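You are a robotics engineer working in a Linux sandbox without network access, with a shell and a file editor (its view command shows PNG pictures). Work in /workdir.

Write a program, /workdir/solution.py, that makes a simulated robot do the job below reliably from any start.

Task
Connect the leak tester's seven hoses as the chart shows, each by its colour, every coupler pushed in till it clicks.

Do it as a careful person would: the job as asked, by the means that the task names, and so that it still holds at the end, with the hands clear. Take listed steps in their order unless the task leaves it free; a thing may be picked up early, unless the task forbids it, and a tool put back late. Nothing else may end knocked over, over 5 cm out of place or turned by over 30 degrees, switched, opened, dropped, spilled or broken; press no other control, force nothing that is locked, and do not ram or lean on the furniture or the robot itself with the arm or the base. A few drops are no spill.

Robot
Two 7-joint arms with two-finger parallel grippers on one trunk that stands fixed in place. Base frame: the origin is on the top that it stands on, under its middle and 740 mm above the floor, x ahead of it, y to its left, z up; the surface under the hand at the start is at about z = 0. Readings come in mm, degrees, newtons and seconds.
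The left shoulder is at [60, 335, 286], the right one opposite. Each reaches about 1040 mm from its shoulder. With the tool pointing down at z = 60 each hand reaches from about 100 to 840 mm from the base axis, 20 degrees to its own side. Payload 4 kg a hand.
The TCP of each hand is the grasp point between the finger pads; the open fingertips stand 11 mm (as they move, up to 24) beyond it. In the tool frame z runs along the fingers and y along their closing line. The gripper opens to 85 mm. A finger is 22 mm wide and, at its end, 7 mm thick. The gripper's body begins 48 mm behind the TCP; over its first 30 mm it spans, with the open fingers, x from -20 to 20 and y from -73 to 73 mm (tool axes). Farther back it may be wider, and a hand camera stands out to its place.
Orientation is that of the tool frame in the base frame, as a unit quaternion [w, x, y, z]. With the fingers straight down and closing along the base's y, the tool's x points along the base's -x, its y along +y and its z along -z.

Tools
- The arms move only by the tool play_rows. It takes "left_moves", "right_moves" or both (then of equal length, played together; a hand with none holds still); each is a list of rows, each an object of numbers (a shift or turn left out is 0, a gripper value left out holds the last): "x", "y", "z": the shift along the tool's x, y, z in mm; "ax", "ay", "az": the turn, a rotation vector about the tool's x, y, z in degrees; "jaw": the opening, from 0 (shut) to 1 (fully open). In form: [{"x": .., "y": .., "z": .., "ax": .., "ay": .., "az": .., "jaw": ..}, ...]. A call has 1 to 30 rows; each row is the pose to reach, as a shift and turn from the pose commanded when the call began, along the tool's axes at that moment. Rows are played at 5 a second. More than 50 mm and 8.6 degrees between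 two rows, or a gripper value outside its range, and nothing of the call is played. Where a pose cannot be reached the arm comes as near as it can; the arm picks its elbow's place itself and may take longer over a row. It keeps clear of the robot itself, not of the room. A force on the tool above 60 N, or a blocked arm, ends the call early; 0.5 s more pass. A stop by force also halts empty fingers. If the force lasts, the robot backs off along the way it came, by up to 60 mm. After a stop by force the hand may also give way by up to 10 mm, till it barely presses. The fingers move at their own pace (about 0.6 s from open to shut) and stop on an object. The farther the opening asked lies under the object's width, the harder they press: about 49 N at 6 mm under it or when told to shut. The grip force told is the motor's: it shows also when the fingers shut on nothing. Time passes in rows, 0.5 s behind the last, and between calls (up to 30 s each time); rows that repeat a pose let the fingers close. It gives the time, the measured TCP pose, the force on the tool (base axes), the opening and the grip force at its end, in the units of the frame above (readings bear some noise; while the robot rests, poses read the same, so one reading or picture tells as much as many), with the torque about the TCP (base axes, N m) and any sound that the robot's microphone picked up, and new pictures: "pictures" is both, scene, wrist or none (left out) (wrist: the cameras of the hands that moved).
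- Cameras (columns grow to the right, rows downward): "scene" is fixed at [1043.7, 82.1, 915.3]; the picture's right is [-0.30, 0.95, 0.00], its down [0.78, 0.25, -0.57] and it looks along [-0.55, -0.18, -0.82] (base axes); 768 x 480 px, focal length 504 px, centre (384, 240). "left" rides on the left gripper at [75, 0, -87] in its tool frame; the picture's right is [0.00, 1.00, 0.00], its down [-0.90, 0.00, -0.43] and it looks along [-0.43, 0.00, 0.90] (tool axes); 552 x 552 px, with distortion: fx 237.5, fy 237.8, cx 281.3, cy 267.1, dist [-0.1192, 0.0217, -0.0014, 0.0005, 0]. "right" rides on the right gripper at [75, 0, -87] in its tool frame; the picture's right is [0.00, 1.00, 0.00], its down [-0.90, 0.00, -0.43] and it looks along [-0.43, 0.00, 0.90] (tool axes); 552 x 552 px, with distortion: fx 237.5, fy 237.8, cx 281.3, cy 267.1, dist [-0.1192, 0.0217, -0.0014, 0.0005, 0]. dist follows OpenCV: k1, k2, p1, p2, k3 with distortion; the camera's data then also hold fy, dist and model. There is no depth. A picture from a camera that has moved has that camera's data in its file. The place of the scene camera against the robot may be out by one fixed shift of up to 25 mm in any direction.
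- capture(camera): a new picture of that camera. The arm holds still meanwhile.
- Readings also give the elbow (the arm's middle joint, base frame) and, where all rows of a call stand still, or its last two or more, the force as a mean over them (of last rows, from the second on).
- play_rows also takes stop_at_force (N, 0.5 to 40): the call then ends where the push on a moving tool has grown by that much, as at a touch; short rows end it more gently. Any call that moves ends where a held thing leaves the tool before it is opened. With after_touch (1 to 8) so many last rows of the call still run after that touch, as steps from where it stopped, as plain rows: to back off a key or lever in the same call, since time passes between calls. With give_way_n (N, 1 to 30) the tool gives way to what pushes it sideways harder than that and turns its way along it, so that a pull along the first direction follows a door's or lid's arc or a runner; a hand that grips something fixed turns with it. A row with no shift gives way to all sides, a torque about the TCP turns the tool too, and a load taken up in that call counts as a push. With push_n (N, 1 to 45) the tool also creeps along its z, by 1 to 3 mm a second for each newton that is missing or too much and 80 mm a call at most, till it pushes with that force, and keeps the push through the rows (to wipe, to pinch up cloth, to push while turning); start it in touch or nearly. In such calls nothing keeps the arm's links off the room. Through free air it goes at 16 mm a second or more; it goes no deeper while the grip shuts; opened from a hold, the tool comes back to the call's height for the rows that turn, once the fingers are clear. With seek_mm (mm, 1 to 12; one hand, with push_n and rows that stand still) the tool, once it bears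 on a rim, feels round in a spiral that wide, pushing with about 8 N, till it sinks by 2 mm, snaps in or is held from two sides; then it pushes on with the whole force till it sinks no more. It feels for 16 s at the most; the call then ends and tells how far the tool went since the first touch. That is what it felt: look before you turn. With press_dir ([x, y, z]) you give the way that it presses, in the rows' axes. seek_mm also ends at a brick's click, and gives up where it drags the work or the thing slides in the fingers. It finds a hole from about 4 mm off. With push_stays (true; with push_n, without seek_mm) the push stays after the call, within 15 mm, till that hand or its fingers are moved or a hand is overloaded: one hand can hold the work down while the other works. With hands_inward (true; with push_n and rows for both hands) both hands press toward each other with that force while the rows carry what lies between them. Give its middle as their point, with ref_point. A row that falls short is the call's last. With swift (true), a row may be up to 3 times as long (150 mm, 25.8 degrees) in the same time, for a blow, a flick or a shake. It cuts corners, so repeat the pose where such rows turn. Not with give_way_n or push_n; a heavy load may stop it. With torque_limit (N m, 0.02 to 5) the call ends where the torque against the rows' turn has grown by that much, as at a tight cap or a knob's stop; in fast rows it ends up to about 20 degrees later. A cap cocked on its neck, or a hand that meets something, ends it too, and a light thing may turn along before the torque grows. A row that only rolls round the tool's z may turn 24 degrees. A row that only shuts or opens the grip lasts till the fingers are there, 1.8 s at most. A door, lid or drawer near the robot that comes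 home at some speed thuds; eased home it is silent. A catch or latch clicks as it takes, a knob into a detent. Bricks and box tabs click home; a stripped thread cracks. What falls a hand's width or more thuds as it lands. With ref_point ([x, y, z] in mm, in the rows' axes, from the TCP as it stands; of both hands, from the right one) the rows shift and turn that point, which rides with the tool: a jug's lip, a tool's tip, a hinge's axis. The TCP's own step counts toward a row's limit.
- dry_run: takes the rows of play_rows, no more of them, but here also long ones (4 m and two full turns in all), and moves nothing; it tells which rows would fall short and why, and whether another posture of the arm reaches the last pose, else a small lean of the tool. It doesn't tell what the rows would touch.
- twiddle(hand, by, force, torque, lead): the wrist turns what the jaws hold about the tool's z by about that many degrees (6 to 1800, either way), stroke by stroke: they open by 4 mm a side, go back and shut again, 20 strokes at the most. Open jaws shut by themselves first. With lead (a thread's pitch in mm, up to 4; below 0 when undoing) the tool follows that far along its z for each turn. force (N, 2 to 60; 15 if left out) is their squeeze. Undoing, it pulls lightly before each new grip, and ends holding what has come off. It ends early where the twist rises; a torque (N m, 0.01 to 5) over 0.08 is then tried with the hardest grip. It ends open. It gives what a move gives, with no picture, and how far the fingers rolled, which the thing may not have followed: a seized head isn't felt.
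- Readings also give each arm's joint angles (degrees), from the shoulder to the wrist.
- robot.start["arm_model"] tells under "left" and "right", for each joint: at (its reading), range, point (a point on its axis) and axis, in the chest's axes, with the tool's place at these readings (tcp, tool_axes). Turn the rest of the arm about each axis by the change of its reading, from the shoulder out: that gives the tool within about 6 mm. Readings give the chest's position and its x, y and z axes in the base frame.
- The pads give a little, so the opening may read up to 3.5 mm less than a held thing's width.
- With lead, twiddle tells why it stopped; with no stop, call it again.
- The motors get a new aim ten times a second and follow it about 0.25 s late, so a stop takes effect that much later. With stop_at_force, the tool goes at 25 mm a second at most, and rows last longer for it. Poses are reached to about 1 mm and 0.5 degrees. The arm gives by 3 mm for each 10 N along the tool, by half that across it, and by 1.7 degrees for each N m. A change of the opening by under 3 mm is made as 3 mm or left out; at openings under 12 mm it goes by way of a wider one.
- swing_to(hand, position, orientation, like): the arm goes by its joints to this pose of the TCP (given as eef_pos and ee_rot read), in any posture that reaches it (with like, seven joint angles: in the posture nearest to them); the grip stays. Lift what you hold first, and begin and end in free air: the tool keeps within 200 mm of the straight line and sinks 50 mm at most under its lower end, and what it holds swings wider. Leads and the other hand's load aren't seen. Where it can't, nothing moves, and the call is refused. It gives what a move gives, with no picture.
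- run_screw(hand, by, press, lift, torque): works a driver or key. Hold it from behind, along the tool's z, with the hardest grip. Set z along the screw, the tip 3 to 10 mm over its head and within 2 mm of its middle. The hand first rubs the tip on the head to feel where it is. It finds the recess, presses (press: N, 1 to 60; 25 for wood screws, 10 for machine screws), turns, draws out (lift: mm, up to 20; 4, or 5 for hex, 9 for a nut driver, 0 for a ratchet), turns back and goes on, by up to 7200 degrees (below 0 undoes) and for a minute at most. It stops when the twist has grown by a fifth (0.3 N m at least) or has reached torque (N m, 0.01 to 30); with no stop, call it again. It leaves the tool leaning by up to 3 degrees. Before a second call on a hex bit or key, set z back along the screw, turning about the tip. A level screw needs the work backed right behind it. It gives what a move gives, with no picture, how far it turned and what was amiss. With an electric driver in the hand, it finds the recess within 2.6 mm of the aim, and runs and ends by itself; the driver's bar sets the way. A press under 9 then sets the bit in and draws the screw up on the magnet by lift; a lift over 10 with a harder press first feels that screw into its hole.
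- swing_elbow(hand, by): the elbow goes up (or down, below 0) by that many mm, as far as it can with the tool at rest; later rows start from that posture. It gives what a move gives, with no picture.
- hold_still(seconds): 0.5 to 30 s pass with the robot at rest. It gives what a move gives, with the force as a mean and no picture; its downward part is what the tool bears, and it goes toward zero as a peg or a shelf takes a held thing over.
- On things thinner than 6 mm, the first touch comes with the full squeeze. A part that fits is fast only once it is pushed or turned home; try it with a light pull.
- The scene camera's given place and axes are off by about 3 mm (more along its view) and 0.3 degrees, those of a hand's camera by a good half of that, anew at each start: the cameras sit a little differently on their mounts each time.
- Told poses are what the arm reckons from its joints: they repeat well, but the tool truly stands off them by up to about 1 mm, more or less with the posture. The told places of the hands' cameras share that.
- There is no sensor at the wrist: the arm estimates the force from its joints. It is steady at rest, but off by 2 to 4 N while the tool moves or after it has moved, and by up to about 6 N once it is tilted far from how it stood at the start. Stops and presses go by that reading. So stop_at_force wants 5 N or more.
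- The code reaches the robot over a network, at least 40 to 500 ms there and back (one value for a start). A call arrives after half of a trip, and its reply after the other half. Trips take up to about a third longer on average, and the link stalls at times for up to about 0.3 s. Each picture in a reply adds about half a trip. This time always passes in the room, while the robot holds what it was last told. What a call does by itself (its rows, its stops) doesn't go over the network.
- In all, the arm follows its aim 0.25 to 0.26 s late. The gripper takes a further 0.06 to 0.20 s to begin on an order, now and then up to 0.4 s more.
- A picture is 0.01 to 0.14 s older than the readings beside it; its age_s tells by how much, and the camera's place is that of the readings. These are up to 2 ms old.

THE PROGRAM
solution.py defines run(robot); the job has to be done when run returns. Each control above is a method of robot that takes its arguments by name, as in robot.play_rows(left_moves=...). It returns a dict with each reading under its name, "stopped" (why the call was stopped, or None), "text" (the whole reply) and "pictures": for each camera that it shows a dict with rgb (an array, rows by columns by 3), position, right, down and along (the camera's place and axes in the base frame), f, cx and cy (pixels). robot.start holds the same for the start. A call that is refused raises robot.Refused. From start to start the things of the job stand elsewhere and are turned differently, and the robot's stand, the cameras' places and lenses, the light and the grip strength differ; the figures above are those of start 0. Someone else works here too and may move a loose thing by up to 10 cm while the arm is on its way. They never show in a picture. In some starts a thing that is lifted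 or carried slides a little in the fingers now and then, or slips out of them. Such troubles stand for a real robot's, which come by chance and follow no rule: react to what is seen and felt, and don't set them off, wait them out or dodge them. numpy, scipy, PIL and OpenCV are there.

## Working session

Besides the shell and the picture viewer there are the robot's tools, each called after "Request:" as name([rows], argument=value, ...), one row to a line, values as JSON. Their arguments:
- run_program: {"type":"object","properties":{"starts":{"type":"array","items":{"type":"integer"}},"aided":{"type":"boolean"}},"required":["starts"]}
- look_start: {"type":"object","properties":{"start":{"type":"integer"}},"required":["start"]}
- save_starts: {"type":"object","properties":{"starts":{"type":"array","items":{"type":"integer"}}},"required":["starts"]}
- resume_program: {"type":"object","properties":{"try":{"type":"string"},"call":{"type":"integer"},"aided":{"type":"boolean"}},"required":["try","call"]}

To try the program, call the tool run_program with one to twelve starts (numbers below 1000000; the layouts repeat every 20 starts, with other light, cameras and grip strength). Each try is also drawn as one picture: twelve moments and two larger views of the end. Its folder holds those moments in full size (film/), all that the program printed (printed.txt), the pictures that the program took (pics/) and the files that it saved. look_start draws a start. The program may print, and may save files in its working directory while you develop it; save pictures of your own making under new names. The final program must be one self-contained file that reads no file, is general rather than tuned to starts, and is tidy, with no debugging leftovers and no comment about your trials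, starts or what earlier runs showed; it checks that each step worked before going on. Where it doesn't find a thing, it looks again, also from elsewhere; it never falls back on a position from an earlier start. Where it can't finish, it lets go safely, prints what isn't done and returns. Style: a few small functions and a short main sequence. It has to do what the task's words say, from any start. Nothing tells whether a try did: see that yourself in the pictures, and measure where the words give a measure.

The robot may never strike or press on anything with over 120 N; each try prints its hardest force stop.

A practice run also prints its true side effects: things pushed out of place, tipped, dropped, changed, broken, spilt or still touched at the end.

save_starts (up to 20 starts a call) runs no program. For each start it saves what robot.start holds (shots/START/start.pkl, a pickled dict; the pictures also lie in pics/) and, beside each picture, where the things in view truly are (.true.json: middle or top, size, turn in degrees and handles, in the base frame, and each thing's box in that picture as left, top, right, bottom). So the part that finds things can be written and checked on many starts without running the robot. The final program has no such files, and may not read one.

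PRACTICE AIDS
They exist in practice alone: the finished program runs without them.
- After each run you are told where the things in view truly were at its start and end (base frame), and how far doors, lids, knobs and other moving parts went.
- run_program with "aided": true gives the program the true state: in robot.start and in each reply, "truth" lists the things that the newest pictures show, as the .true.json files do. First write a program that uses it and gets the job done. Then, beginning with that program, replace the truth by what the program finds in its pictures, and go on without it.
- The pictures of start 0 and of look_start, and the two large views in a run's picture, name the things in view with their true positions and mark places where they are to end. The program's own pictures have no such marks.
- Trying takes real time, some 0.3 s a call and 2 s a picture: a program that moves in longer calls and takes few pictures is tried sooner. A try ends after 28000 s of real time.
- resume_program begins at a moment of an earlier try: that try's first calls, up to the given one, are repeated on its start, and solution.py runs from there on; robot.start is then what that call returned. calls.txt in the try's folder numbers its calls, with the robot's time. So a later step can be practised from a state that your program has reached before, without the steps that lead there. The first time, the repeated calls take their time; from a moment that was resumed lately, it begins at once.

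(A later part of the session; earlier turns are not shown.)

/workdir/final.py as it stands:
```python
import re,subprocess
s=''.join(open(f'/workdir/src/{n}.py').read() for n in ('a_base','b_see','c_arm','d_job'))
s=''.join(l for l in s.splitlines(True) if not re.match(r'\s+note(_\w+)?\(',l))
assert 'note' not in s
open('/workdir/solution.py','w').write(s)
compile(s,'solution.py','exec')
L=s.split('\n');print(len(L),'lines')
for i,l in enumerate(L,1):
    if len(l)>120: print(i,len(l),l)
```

```bash
cd /workdir; grep -E "^(==|touch|DROOP|PLUGGED|press.*snap)" runs/034_start213/notes.txt | sed -E 's/  +/ /g; s/\[0 0 0\] //' | cut -c1-64 | tr '\n' '|'; echo; rm -rf old/src_v10; cp -r src old/src_v10; python final.py; cp solution.py old/final_v10.py; sed -n '/^# -* the job/,$p' solution.py
```

```text
== white 0 1142.4|touch 0 6.5 depth -0.8 [0.3 6.7] F [ 9 -1 -1]|touch 0 -1 depth 1.7 [-0.6 -0.6] F [ 8 -3 -1]|press depth 11.2 [-0.3 -0.6] F [20 -1 -3] heard: snap 1|PLUGGED 3|== blue 0 1206.7|touch 0 6.5 depth 2.1 [0.4 6.2] F [6 0 0]|touch 0 -1 depth 4.7 [ 0.4 -0.9] F [ 9 -1 0]|press depth 14.2 [ 0.1 -0.7] F [18 -2 1] heard: snap 1|PLUGGED 2|== blue 0 1275.9|touch 0 6.5 depth -2.0 [-0.1 6.6] F [ 6 -1 2]|touch 0 -1 depth -0.9 [-0. -0.3] F [ 6 -1 2]|touch 0 -4 depth -1.8 [-0.3 -3.5] F [ 6 -1 1]|touch 0 2 depth -0.7 [-0.4 2.2] F [6 0 1]|touch 2.7 -1 depth -0.9 [ 2.9 -0.8] F [ 9 -1 2]|touch -2.7 -1 depth -0.5 [-2.4 -1.3] F [7 1 2]|touch 0 -7 depth -1.1 [-0.1 -7.2] F [7 1 1]|touch 0 5 depth -1.1 [-0.5 4.6] F [6 1 1]|touch -2.7 -1 depth 2.9 [-1. -0.8] [ 0 -1 0] F [17 -3 0]|press depth 11.7 [-0.7 -0.2] F [20 -2 0] heard: snap 1|PLUGGED 0|
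1151 lines
# ---------------------------------------------------------------- the job

def work_on(arm, end, purpose, firm):
    """Serves the purpose with the held end; tells whether that is home. Failing that, lays it in a better place."""
    hold = centred_hold(arm, end.frame) if purpose == "plug" else inv(level(end.frame, end.frame[2, 3])) @ arm.pose()
    try:
        if purpose == "haul":
            haul_out(arm, end, hold)
            return False
        if purpose == "plug" and end.seated:
            return push_home(arm, end, hold)
        if purpose == "plug" and firm:
            return plug_in(arm, end, hold)
        raise Setback("the coupler needs another grip")
    except Setback:
        if arm.held_width() and not sits_in(arm.cell, arm.pose() @ inv(hold), end.port):
            lay_down(arm, plan_lay_down(arm, end, hold))
        raise


def connect(cell, colour, tried):
    """One try at one end of a hose, from a new look. Its purpose is added to those tried."""
    end, grip, purpose = choose(cell, colour, tried)
    arm, tool = grip.arm, grip.way[-1]
    tried.append(purpose)
    if not end.seated:
        cell.doubted.discard(end.port)
    arm.go(*with_hover(tool), grip.way[0], tool, push=4 * end.seated)
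    try:
        if not work_on(arm, end, purpose, take(arm, end, grip, insist=len(tried) > 1 or end.seated)):
            raise Setback("the coupler has not clicked yet")
        cell.plugged.add(end.port)
        cell.doubted.discard(end.port)
    finally:
        let_go(arm, tool)


def connect_all(cell):
    """Works along the tester toward the arm that stands beside it, and comes back to a hose that keeps failing."""
    _, y, _ = max(apply(inv(cell.bench), np.array([arm.shoulder for arm in cell.arms])).tolist())
    order = sorted(CHART, key=CHART.get, reverse=bool(y < PORTS[:, 1].mean()))
    tried, spent = defaultdict(list), Counter()
    for _ in range(ATTEMPTS):
        if not cell.unfinished() and cell.doubted:
            cell.plugged.remove(min(cell.doubted))
        if not cell.unfinished():
            return
        colour = min(cell.unfinished(), key=lambda name: (spent[name] // 25, order.index(name)))
        spent[colour] += 1
        try:
            connect(cell, colour, tried[colour])
            tried[colour].clear()
        except Setback as setback:
            cell.troubles[colour] = str(setback)


def run(robot):
    cell = Cell(robot)
    try:
        cell.bench = locate_bench(cell)
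        connect_all(cell)
        for arm in cell.arms:
            arm.park()
    except Setback as setback:
        print("Stopped:", setback)
    cell.plugged -= cell.doubted
    for colour in cell.unfinished():
        print(f"The {colour} hose is not connected: {cell.troubles.get(colour, 'it was not finished')}.")
    if not cell.unfinished():
        print("All seven hoses are connected.")
```

Request:
run_program(starts=[300,301,302,303,304,305,306,307,308,309])

```text
start 300: the program ran to its end; ended at 1246 s after 670 calls; force stops 0; side effects: none; picture: runs/035_start300/film.png
truly, at the start (base frame, mm): blue hose middle [358.0, -405.0, 4.0]; blue coupler middle [272.0, -349.0, 8.0], turned 42.0 degrees; blue coupler middle [310.0, -314.0, 8.0], turned 42.0 degrees; white hose middle [334.0, -336.0, 5.0]; white coupler middle [260.0, -265.0, 8.0], turned 32.0 degrees; white coupler middle [303.0, -239.0, 8.0], turned 30.0 degrees; black hose middle [442.0, -185.0, 4.0]; black coupler middle [356.0, -130.0, 8.0], turned 43.0 degrees; black coupler middle [393.0, -95.0, 8.0], turned 43.0 degrees; green hose middle [546.0, -88.0, 4.0]; green coupler middle [457.0, -38.0, 8.0], turned 46.0 degrees; green coupler middle [493.0, 0.0, 8.0], turned 46.0 degrees; orange hose middle [669.0, 1.0, 4.0]; orange coupler middle [567.0, -1.0, 8.0], turned 76.0 degrees; orange coupler middle [579.0, 49.0, 8.0], turned 76.0 degrees; yellow hose middle [743.0, 78.0, 6.0]
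truly, at the end (base frame, mm): blue hose middle [287.0, -285.0, 34.0]; blue coupler middle [179.0, -258.0, 50.0], turned 45.0 degrees; blue coupler middle [261.0, -176.0, 50.0], turned 45.0 degrees; white hose middle [327.0, -246.0, 33.0]; white coupler middle [220.0, -217.0, 50.0], turned 45.0 degrees; white coupler middle [298.0, -140.0, 50.0], turned 44.0 degrees; black hose middle [425.0, -150.0, 34.0]; black coupler middle [335.0, -103.0, 50.0], turned 45.0 degrees; black coupler middle [376.0, -62.0, 50.0], turned 45.0 degrees; green hose middle [521.0, -51.0, 35.0]; green coupler middle [412.0, -25.0, 50.0], turned 45.0 degrees; green coupler middle [490.0, 53.0, 50.0], turned 45.0 degrees; orange hose middle [574.0, 7.0, 44.0]; orange coupler middle [450.0, 12.0, 50.0], turned 48.0 degrees; orange coupler middle [567.0, 130.0, 50.0], turned 43.0 degrees; yellow hose middle [649.0, 85.0, 42.0]
All seven hoses are connected.

start 301: the program ran to its end; ended at 1422 s after 839 calls; force stops 0; side effects: none; picture: runs/035_start301/film.png
truly, at the start (base frame, mm): blue hose middle [377.0, -346.0, 3.0]; blue coupler middle [273.0, -340.0, 8.0], turned 72.0 degrees; blue coupler middle [292.0, -291.0, 8.0], turned 72.0 degrees; white hose middle [471.0, -326.0, 5.0]; white coupler middle [387.0, -271.0, 8.0], turned 43.0 degrees; white coupler middle [416.0, -239.0, 9.0], turned 46.0 degrees; black hose middle [434.0, -235.0, 4.0]; black coupler middle [343.0, -188.0, 8.0], turned 47.0 degrees; black coupler middle [378.0, -149.0, 8.0], turned 48.0 degrees; green hose middle [488.0, -141.0, 4.0]; green coupler middle [432.0, -55.0, 8.0], turned 19.0 degrees; green coupler middle [481.0, -39.0, 8.0], turned 19.0 degrees; orange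 hose middle [659.0, -59.0, 3.0]; orange coupler middle [578.0, 4.0, 8.0], turned 38.0 degrees; orange coupler middle [619.0, 35.0, 8.0], turned 38.0 degrees; yellow hose middle [746.0, 14.0, 4.0]
truly, at the end (base frame, mm): blue hose middle [289.0, -284.0, 33.0]; blue coupler middle [180.0, -259.0, 49.0], turned 45.0 degrees; blue coupler middle [261.0, -176.0, 50.0], turned 45.0 degrees; white hose middle [320.0, -248.0, 30.0]; white coupler middle [220.0, -217.0, 50.0], turned 45.0 degrees; white coupler middle [298.0, -140.0, 50.0], turned 45.0 degrees; black hose middle [426.0, -146.0, 32.0]; black coupler middle [335.0, -103.0, 50.0], turned 46.0 degrees; black coupler middle [376.0, -62.0, 50.0], turned 46.0 degrees; green hose middle [521.0, -52.0, 33.0]; green coupler middle [413.0, -25.0, 49.0], turned 45.0 degrees; green coupler middle [490.0, 53.0, 50.0], turned 45.0 degrees; orange hose middle [572.0, 9.0, 34.0]; orange coupler middle [449.0, 12.0, 50.0], turned 46.0 degrees; orange coupler middle [568.0, 131.0, 49.0], turned 46.0 degrees; yellow hose middle [652.0, 97.0, 28.0]
All seven hoses are connected.

start 302: the program ran to its end; ended at 1040 s after 595 calls; force stops 0; side effects: none; picture: runs/035_start302/film.png
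truly, at the start (base frame, mm): blue hose middle [215.0, -416.0, 3.0]; blue coupler middle [161.0, -328.0, 8.0], turned 17.0 degrees; blue coupler middle [211.0, -313.0, 8.0], turned 17.0 degrees; white hose middle [448.0, -297.0, 9.0]; white coupler middle [347.0, -288.0, 8.0], turned 70.0 degrees; white coupler middle [361.0, -245.0, 8.0], turned 73.0 degrees; black hose middle [493.0, -271.0, 21.0]; black coupler middle [451.0, -179.0, 8.0], turned 30.0 degrees; black coupler middle [489.0, -174.0, 10.0], turned 92.0 degrees; green hose middle [453.0, -194.0, 4.0]; green coupler middle [366.0, -141.0, 8.0], turned 41.0 degrees; green coupler middle [403.0, -103.0, 8.0], turned 44.0 degrees; orange hose middle [545.0, -84.0, 3.0]; orange coupler middle [461.0, -27.0, 8.0], turned 41.0 degrees; orange coupler middle [500.0, 7.0, 8.0], turned 41.0 degrees; yellow hose middle [713.0, 58.0, 3.0]
truly, at the end (base frame, mm): blue hose middle [288.0, -285.0, 36.0]; blue coupler middle [179.0, -258.0, 50.0], turned 45.0 degrees; blue coupler middle [261.0, -176.0, 50.0], turned 45.0 degrees; white hose middle [325.0, -247.0, 31.0]; white coupler middle [220.0, -217.0, 50.0], turned 46.0 degrees; white coupler middle [298.0, -140.0, 49.0], turned 46.0 degrees; black hose middle [424.0, -152.0, 33.0]; black coupler middle [335.0, -103.0, 50.0], turned 45.0 degrees; black coupler middle [376.0, -62.0, 49.0], turned 47.0 degrees; green hose middle [521.0, -52.0, 34.0]; green coupler middle [413.0, -25.0, 50.0], turned 46.0 degrees; green coupler middle [490.0, 53.0, 50.0], turned 44.0 degrees; orange hose middle [573.0, 10.0, 34.0]; orange coupler middle [449.0, 12.0, 49.0], turned 44.0 degrees; orange coupler middle [568.0, 130.0, 50.0], turned 44.0 degrees; yellow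 hose middle [651.0, 87.0, 36.0]
All seven hoses are connected.

start 303: the program ran to its end; ended at 1160 s after 573 calls; force stops 0; side effects: none; picture: runs/035_start303/film.png
truly, at the start (base frame, mm): blue hose middle [843.0, -154.0, 3.0]; blue coupler middle [754.0, -206.0, 8.0], turned 105.0 degrees; blue coupler middle [741.0, -156.0, 8.0], turned 105.0 degrees; white hose middle [668.0, -28.0, 5.0]; white coupler middle [655.0, -132.0, 8.0], turned 159.0 degrees; white coupler middle [611.0, -110.0, 8.0], turned 159.0 degrees; black hose middle [656.0, 47.0, 5.0]; black coupler middle [578.0, -14.0, 8.0], turned 113.0 degrees; black coupler middle [554.0, 25.0, 8.0], turned 115.0 degrees; green hose middle [515.0, 142.0, 7.0]; green coupler middle [475.0, 51.0, 8.0], turned 143.0 degrees; green coupler middle [434.0, 82.0, 8.0], turned 143.0 degrees; orange hose middle [585.0, 226.0, 3.0]; orange coupler middle [541.0, 133.0, 8.0], turned 140.0 degrees; orange coupler middle [502.0, 166.0, 8.0], turned 140.0 degrees; yellow hose middle [549.0, 304.0, 3.0]
truly, at the end (base frame, mm): blue hose middle [674.0, -170.0, 108.0]; blue coupler middle [682.0, -245.0, 51.0], turned 136.0 degrees; blue coupler middle [601.0, -163.0, 51.0], turned 135.0 degrees; white hose middle [660.0, -90.0, 32.0]; white coupler middle [641.0, -204.0, 50.0], turned 136.0 degrees; white coupler middle [564.0, -126.0, 50.0], turned 135.0 degrees; black hose middle [591.0, -29.0, 35.0]; black coupler middle [527.0, -90.0, 50.0], turned 135.0 degrees; black coupler middle [486.0, -49.0, 49.0], turned 135.0 degrees; green hose middle [479.0, 93.0, 32.0]; green coupler middle [449.0, -12.0, 49.0], turned 135.0 degrees; green coupler middle [372.0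, 66.0, 50.0], turned 134.0 degrees; orange hose middle [416.0, 148.0, 36.0]; orange coupler middle [412.0, 25.0, 50.0], turned 135.0 degrees; orange coupler middle [294.0, 143.0, 50.0], turned 134.0 degrees; yellow hose middle [337.0, 227.0, 37.0]
All seven hoses are connected.

start 304: the program ran to its end; ended at 1064 s after 613 calls; force stops 0; side effects: none; picture: runs/035_start304/film.png
truly, at the start (base frame, mm): blue hose middle [312.0, -379.0, 3.0]; blue coupler middle [232.0, -314.0, 8.0], turned 36.0 degrees; blue coupler middle [274.0, -283.0, 8.0], turned 36.0 degrees; white hose middle [393.0, -354.0, 4.0]; white coupler middle [345.0, -263.0, 8.0], turned 13.0 degrees; white coupler middle [396.0, -251.0, 8.0], turned 13.0 degrees; black hose middle [494.0, -164.0, 5.0]; black coupler middle [391.0, -151.0, 8.0], turned 69.0 degrees; black coupler middle [412.0, -106.0, 9.0], turned 69.0 degrees; green hose middle [549.0, -137.0, 5.0]; green coupler middle [474.0, -75.0, 8.0], turned 36.0 degrees; green coupler middle [504.0, -42.0, 8.0], turned 37.0 degrees; orange hose middle [631.0, -55.0, 4.0]; orange coupler middle [534.0, -20.0, 8.0], turned 56.0 degrees; orange coupler middle [564.0, 23.0, 8.0], turned 56.0 degrees; yellow hose middle [694.0, -15.0, 4.0]
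truly, at the end (base frame, mm): blue hose middle [288.0, -285.0, 35.0]; blue coupler middle [179.0, -258.0, 50.0], turned 45.0 degrees; blue coupler middle [261.0, -176.0, 50.0], turned 45.0 degrees; white hose middle [325.0, -247.0, 31.0]; white coupler middle [220.0, -217.0, 50.0], turned 46.0 degrees; white coupler middle [298.0, -140.0, 50.0], turned 45.0 degrees; black hose middle [421.0, -91.0, 53.0]; black coupler middle [335.0, -103.0, 51.0], turned 66.0 degrees; black coupler middle [376.0, -61.0, 50.0], turned 45.0 degrees; green hose middle [516.0, -56.0, 33.0]; green coupler middle [412.0, -25.0, 50.0], turned 43.0 degrees; green coupler middle [490.0, 52.0, 50.0], turned 43.0 degrees; orange hose middle [573.0, 10.0, 35.0]; orange coupler middle [450.0, 12.0, 49.0], turned 45.0 degrees; orange coupler middle [568.0, 130.0, 50.0], turned 44.0 degrees; yellow hose middle [651.0, 87.0, 35.0]
All seven hoses are connected.

start 305: the program ran to its end; ended at 1021 s after 607 calls; force stops 0; side effects: none; picture: runs/035_start305/film.png
truly, at the start (base frame, mm): blue hose middle [223.0, -411.0, 3.0]; blue coupler middle [170.0, -323.0, 8.0], turned 16.0 degrees; blue coupler middle [220.0, -308.0, 8.0], turned 16.0 degrees; white hose middle [447.0, -336.0, 3.0]; white coupler middle [371.0, -267.0, 8.0], turned 33.0 degrees; white coupler middle [414.0, -239.0, 8.0], turned 33.0 degrees; black hose middle [427.0, -224.0, 4.0]; black coupler middle [333.0, -175.0, 8.0], turned 23.0 degrees; black coupler middle [381.0, -155.0, 8.0], turned 23.0 degrees; green hose middle [527.0, -143.0, 4.0]; green coupler middle [437.0, -93.0, 8.0], turned 46.0 degrees; green coupler middle [473.0, -56.0, 8.0], turned 46.0 degrees; orange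 hose middle [653.0, -96.0, 3.0]; orange coupler middle [585.0, -20.0, 8.0], turned 27.0 degrees; orange coupler middle [631.0, 3.0, 8.0], turned 27.0 degrees; yellow hose middle [736.0, 36.0, 3.0]
truly, at the end (base frame, mm): blue hose middle [287.0, -285.0, 35.0]; blue coupler middle [179.0, -258.0, 49.0], turned 45.0 degrees; blue coupler middle [261.0, -176.0, 49.0], turned 45.0 degrees; white hose middle [325.0, -247.0, 30.0]; white coupler middle [221.0, -218.0, 50.0], turned 46.0 degrees; white coupler middle [298.0, -140.0, 49.0], turned 46.0 degrees; black hose middle [442.0, -114.0, 40.0]; black coupler middle [335.0, -103.0, 49.0], turned 45.0 degrees; black coupler middle [376.0, -62.0, 50.0], turned 45.0 degrees; green hose middle [520.0, -53.0, 33.0]; green coupler middle [413.0, -25.0, 49.0], turned 45.0 degrees; green coupler middle [490.0, 53.0, 50.0], turned 44.0 degrees; orange hose middle [573.0, 10.0, 33.0]; orange coupler middle [450.0, 12.0, 49.0], turned 44.0 degrees; orange coupler middle [568.0, 130.0, 50.0], turned 44.0 degrees; yellow hose middle [639.0, 80.0, 32.0]
All seven hoses are connected.

start 306: the program ran to its end; ended at 1128 s after 618 calls; force stops 0; side effects: none; picture: runs/035_start306/film.png
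truly, at the start (base frame, mm): blue hose middle [355.0, -329.0, 4.0]; blue coupler middle [253.0, -329.0, 8.0], turned 75.0 degrees; blue coupler middle [266.0, -278.0, 8.0], turned 75.0 degrees; white hose middle [469.0, -323.0, 3.0]; white coupler middle [376.0, -280.0, 8.0], turned 50.0 degrees; white coupler middle [408.0, -240.0, 8.0], turned 51.0 degrees; black hose middle [512.0, -239.0, 4.0]; black coupler middle [426.0, -183.0, 8.0], turned 42.0 degrees; black coupler middle [465.0, -148.0, 8.0], turned 42.0 degrees; green hose middle [506.0, -124.0, 4.0]; green coupler middle [422.0, -64.0, 8.0], turned 40.0 degrees; green coupler middle [462.0, -31.0, 8.0], turned 40.0 degrees; orange hose middle [589.0, -79.0, 3.0]; orange coupler middle [538.0, 10.0, 8.0], turned 15.0 degrees; orange coupler middle [589.0, 23.0, 8.0], turned 15.0 degrees; yellow hose middle [753.0, -26.0, 3.0]
truly, at the end (base frame, mm): blue hose middle [288.0, -285.0, 34.0]; blue coupler middle [179.0, -258.0, 50.0], turned 45.0 degrees; blue coupler middle [261.0, -176.0, 50.0], turned 45.0 degrees; white hose middle [286.0, -206.0, 39.0]; white coupler middle [220.0, -217.0, 50.0], turned 45.0 degrees; white coupler middle [298.0, -139.0, 49.0], turned 46.0 degrees; black hose middle [426.0, -150.0, 34.0]; black coupler middle [335.0, -103.0, 50.0], turned 45.0 degrees; black coupler middle [376.0, -62.0, 50.0], turned 45.0 degrees; green hose middle [520.0, -53.0, 34.0]; green coupler middle [413.0, -25.0, 50.0], turned 45.0 degrees; green coupler middle [490.0, 53.0, 50.0], turned 45.0 degrees; orange hose middle [573.0, 10.0, 35.0]; orange coupler middle [449.0, 12.0, 50.0], turned 45.0 degrees; orange coupler middle [568.0, 130.0, 50.0], turned 44.0 degrees; yellow hose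 middle [650.0, 86.0, 36.0]
All seven hoses are connected.

start 307: the program ran to its end; ended at 1744 s after 955 calls; force stops 0; side effects: none; picture: runs/035_start307/film.png
truly, at the start (base frame, mm): blue hose middle [300.0, -358.0, 3.0]; blue coupler middle [197.0, -349.0, 8.0], turned 70.0 degrees; blue coupler middle [215.0, -300.0, 8.0], turned 70.0 degrees; white hose middle [421.0, -353.0, 5.0]; white coupler middle [346.0, -281.0, 8.0], turned 32.0 degrees; white coupler middle [399.0, -252.0, 9.0], turned 26.0 degrees; black hose middle [399.0, -261.0, 4.0]; black coupler middle [315.0, -204.0, 8.0], turned 39.0 degrees; black coupler middle [353.0, -168.0, 8.0], turned 41.0 degrees; green hose middle [485.0, -187.0, 4.0]; green coupler middle [400.0, -129.0, 8.0], turned 41.0 degrees; green coupler middle [440.0, -95.0, 8.0], turned 41.0 degrees; orange hose middle [678.0, -8.0, 5.0]; orange coupler middle [574.0, 3.0, 8.0], turned 72.0 degrees; orange coupler middle [593.0, 41.0, 9.0], turned 75.0 degrees; yellow hose middle [712.0, 44.0, 6.0]
truly, at the end (base frame, mm): blue hose middle [288.0, -284.0, 33.0]; blue coupler middle [179.0, -258.0, 49.0], turned 46.0 degrees; blue coupler middle [261.0, -176.0, 50.0], turned 45.0 degrees; white hose middle [327.0, -245.0, 32.0]; white coupler middle [220.0, -217.0, 50.0], turned 45.0 degrees; white coupler middle [298.0, -140.0, 50.0], turned 44.0 degrees; black hose middle [416.0, -150.0, 36.0]; black coupler middle [335.0, -103.0, 50.0], turned 44.0 degrees; black coupler middle [376.0, -62.0, 50.0], turned 45.0 degrees; green hose middle [523.0, -51.0, 45.0]; green coupler middle [413.0, -25.0, 49.0], turned 44.0 degrees; green coupler middle [490.0, 53.0, 50.0],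 turned 45.0 degrees; orange hose middle [571.0, 41.0, 50.0]; orange coupler middle [568.0, 130.0, 49.0], turned -145.0 degrees; orange coupler middle [450.0, 12.0, 50.0], turned -132.0 degrees; yellow hose middle [607.0, 81.0, 55.0]
All seven hoses are connected.

start 308: the program ran to its end; ended at 961 s after 571 calls; force stops 0; side effects: none; picture: runs/035_start308/film.png
truly, at the start (base frame, mm): blue hose middle [386.0, -392.0, 3.0]; blue coupler middle [286.0, -370.0, 8.0], turned 62.0 degrees; blue coupler middle [310.0, -324.0, 8.0], turned 62.0 degrees; white hose middle [377.0, -296.0, 4.0]; white coupler middle [314.0, -215.0, 8.0], turned 23.0 degrees; white coupler middle [361.0, -194.0, 8.0], turned 24.0 degrees; black hose middle [469.0, -221.0, 4.0]; black coupler middle [393.0, -152.0, 8.0], turned 33.0 degrees; black coupler middle [437.0, -123.0, 8.0], turned 33.0 degrees; green hose middle [609.0, -103.0, 4.0]; green coupler middle [507.0, -92.0, 8.0], turned 69.0 degrees; green coupler middle [525.0, -44.0, 8.0], turned 69.0 degrees; orange hose middle [676.0, -39.0, 3.0]; orange coupler middle [582.0, -1.0, 8.0], turned 54.0 degrees; orange coupler middle [612.0, 40.0, 8.0], turned 54.0 degrees; yellow hose middle [767.0, 11.0, 3.0]
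truly, at the end (base frame, mm): blue hose middle [287.0, -285.0, 35.0]; blue coupler middle [179.0, -258.0, 49.0], turned 45.0 degrees; blue coupler middle [261.0, -176.0, 50.0], turned 45.0 degrees; white hose middle [325.0, -247.0, 31.0]; white coupler middle [220.0, -217.0, 50.0], turned 46.0 degrees; white coupler middle [298.0, -140.0, 49.0], turned 46.0 degrees; black hose middle [425.0, -150.0, 33.0]; black coupler middle [335.0, -103.0, 50.0], turned 44.0 degrees; black coupler middle [376.0, -62.0, 50.0], turned 45.0 degrees; green hose middle [520.0, -53.0, 33.0]; green coupler middle [412.0, -25.0, 50.0], turned 44.0 degrees; green coupler middle [490.0, 53.0, 50.0], turned 45.0 degrees; orange hose middle [573.0, 9.0, 34.0]; orange coupler middle [449.0, 12.0, 50.0], turned 45.0 degrees; orange coupler middle [568.0, 130.0, 50.0], turned 44.0 degrees; yellow hose middle [651.0, 86.0, 34.0]
All seven hoses are connected.

start 309: the program ran to its end; ended at 1084 s after 651 calls; force stops 0; side effects: none; picture: runs/035_start309/film.png
truly, at the start (base frame, mm): blue hose middle [396.0, -421.0, 3.0]; blue coupler middle [299.0, -386.0, 8.0], turned 56.0 degrees; blue coupler middle [328.0, -344.0, 8.0], turned 53.0 degrees; white hose middle [387.0, -330.0, 4.0]; white coupler middle [314.0, -258.0, 8.0], turned 30.0 degrees; white coupler middle [359.0, -231.0, 8.0], turned 31.0 degrees; black hose middle [476.0, -238.0, 7.0]; black coupler middle [396.0, -186.0, 9.0], turned -115.0 degrees; black coupler middle [428.0, -154.0, 8.0], turned -157.0 degrees; green hose middle [510.0, -153.0, 3.0]; green coupler middle [454.0, -69.0, 8.0], turned 18.0 degrees; green coupler middle [503.0, -49.0, 8.0], turned 17.0 degrees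; orange hose middle [655.0, 24.0, 3.0]; orange coupler middle [553.0, 18.0, 8.0], turned 78.0 degrees; orange coupler middle [562.0, 69.0, 8.0], turned 79.0 degrees; yellow hose middle [716.0, -66.0, 4.0]
truly, at the end (base frame, mm): blue hose middle [287.0, -285.0, 34.0]; blue coupler middle [179.0, -258.0, 49.0], turned 44.0 degrees; blue coupler middle [261.0, -176.0, 49.0], turned 45.0 degrees; white hose middle [324.0, -247.0, 31.0]; white coupler middle [220.0, -217.0, 50.0], turned 46.0 degrees; white coupler middle [298.0, -140.0, 49.0], turned 46.0 degrees; black hose middle [410.0, -160.0, 46.0]; black coupler middle [376.0, -62.0, 50.0], turned -135.0 degrees; black coupler middle [335.0, -103.0, 50.0], turned -136.0 degrees; green hose middle [520.0, -53.0, 32.0]; green coupler middle [412.0, -25.0, 49.0], turned 44.0 degrees; green coupler middle [490.0, 53.0, 50.0], turned 45.0 degrees; orange hose middle [572.0, 9.0, 32.0]; orange coupler middle [449.0, 12.0, 50.0], turned 46.0 degrees; orange coupler middle [568.0, 131.0, 50.0], turned 46.0 degrees; yellow hose middle [651.0, 88.0, 34.0]
All seven hoses are connected.
```

View /workdir/runs/035_start304/film.png

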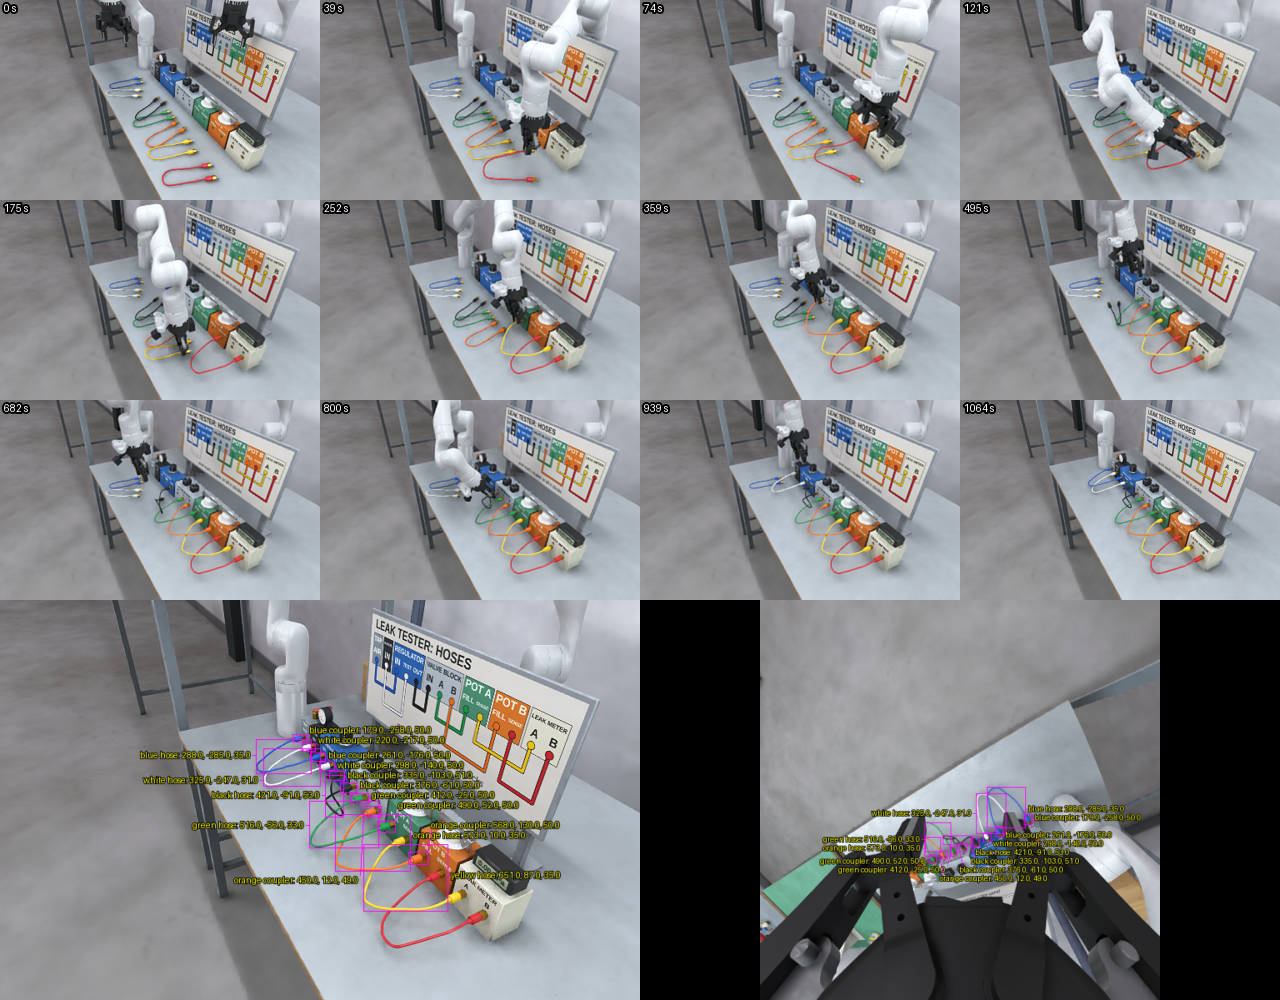

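```bash
cd /workdir && cat > ends.py <<'EOF'
import sys,glob,cv2,numpy as np
ims=[]
for d in sorted(glob.glob(f'runs/{sys.argv[1]}_*')):
    im=cv2.imread(sorted(glob.glob(d+'/film/*'))[-1]);st=int(d.split('start')[1])
    im=im[90:390,150:550] if st%20 not in(3,14,11) else cv2.resize(im[0:400,53:586],(400,300),interpolation=cv2.INTER_AREA)
    im=cv2.resize(im,None,fx=1.2,fy=1.2,interpolation=cv2.INTER_CUBIC);cv2.putText(im,str(st),(4,18),0,.6,(255,0,255),2);ims.append(im)
while len(ims)%4: ims.append(ims[0]*0)
cv2.imwrite('v/a.png',np.vstack([np.hstack(ims[i:i+4]) for i in range(0,len(ims),4)]))
EOF
python ends.py 035; ls runs/035_start304/pics | head -6; ls runs/035_start304/pics | wc -l; cat $(ls runs/035_start304/pics/*.json | head -5 | tail -1) | head -c 600
```

```text
000_left.json
000_left.png
000_right.json
000_right.png
000_scene.json
000_scene.png
182
{"position": [650.2, 176.5, 300.9], "right": [-0.706, -0.7082, -0.0012], "down": [-0.7021, 0.6998, 0.1315], "along": [-0.0923, 0.0937, -0.9913], "f": 237.5, "cx": 281.3, "cy": 267.1, "fy": 237.8, "dist": [-0.1192, 0.0217, -0.0014, 0.0005, 0], "model": "radial", "age_s": 0.114}
```

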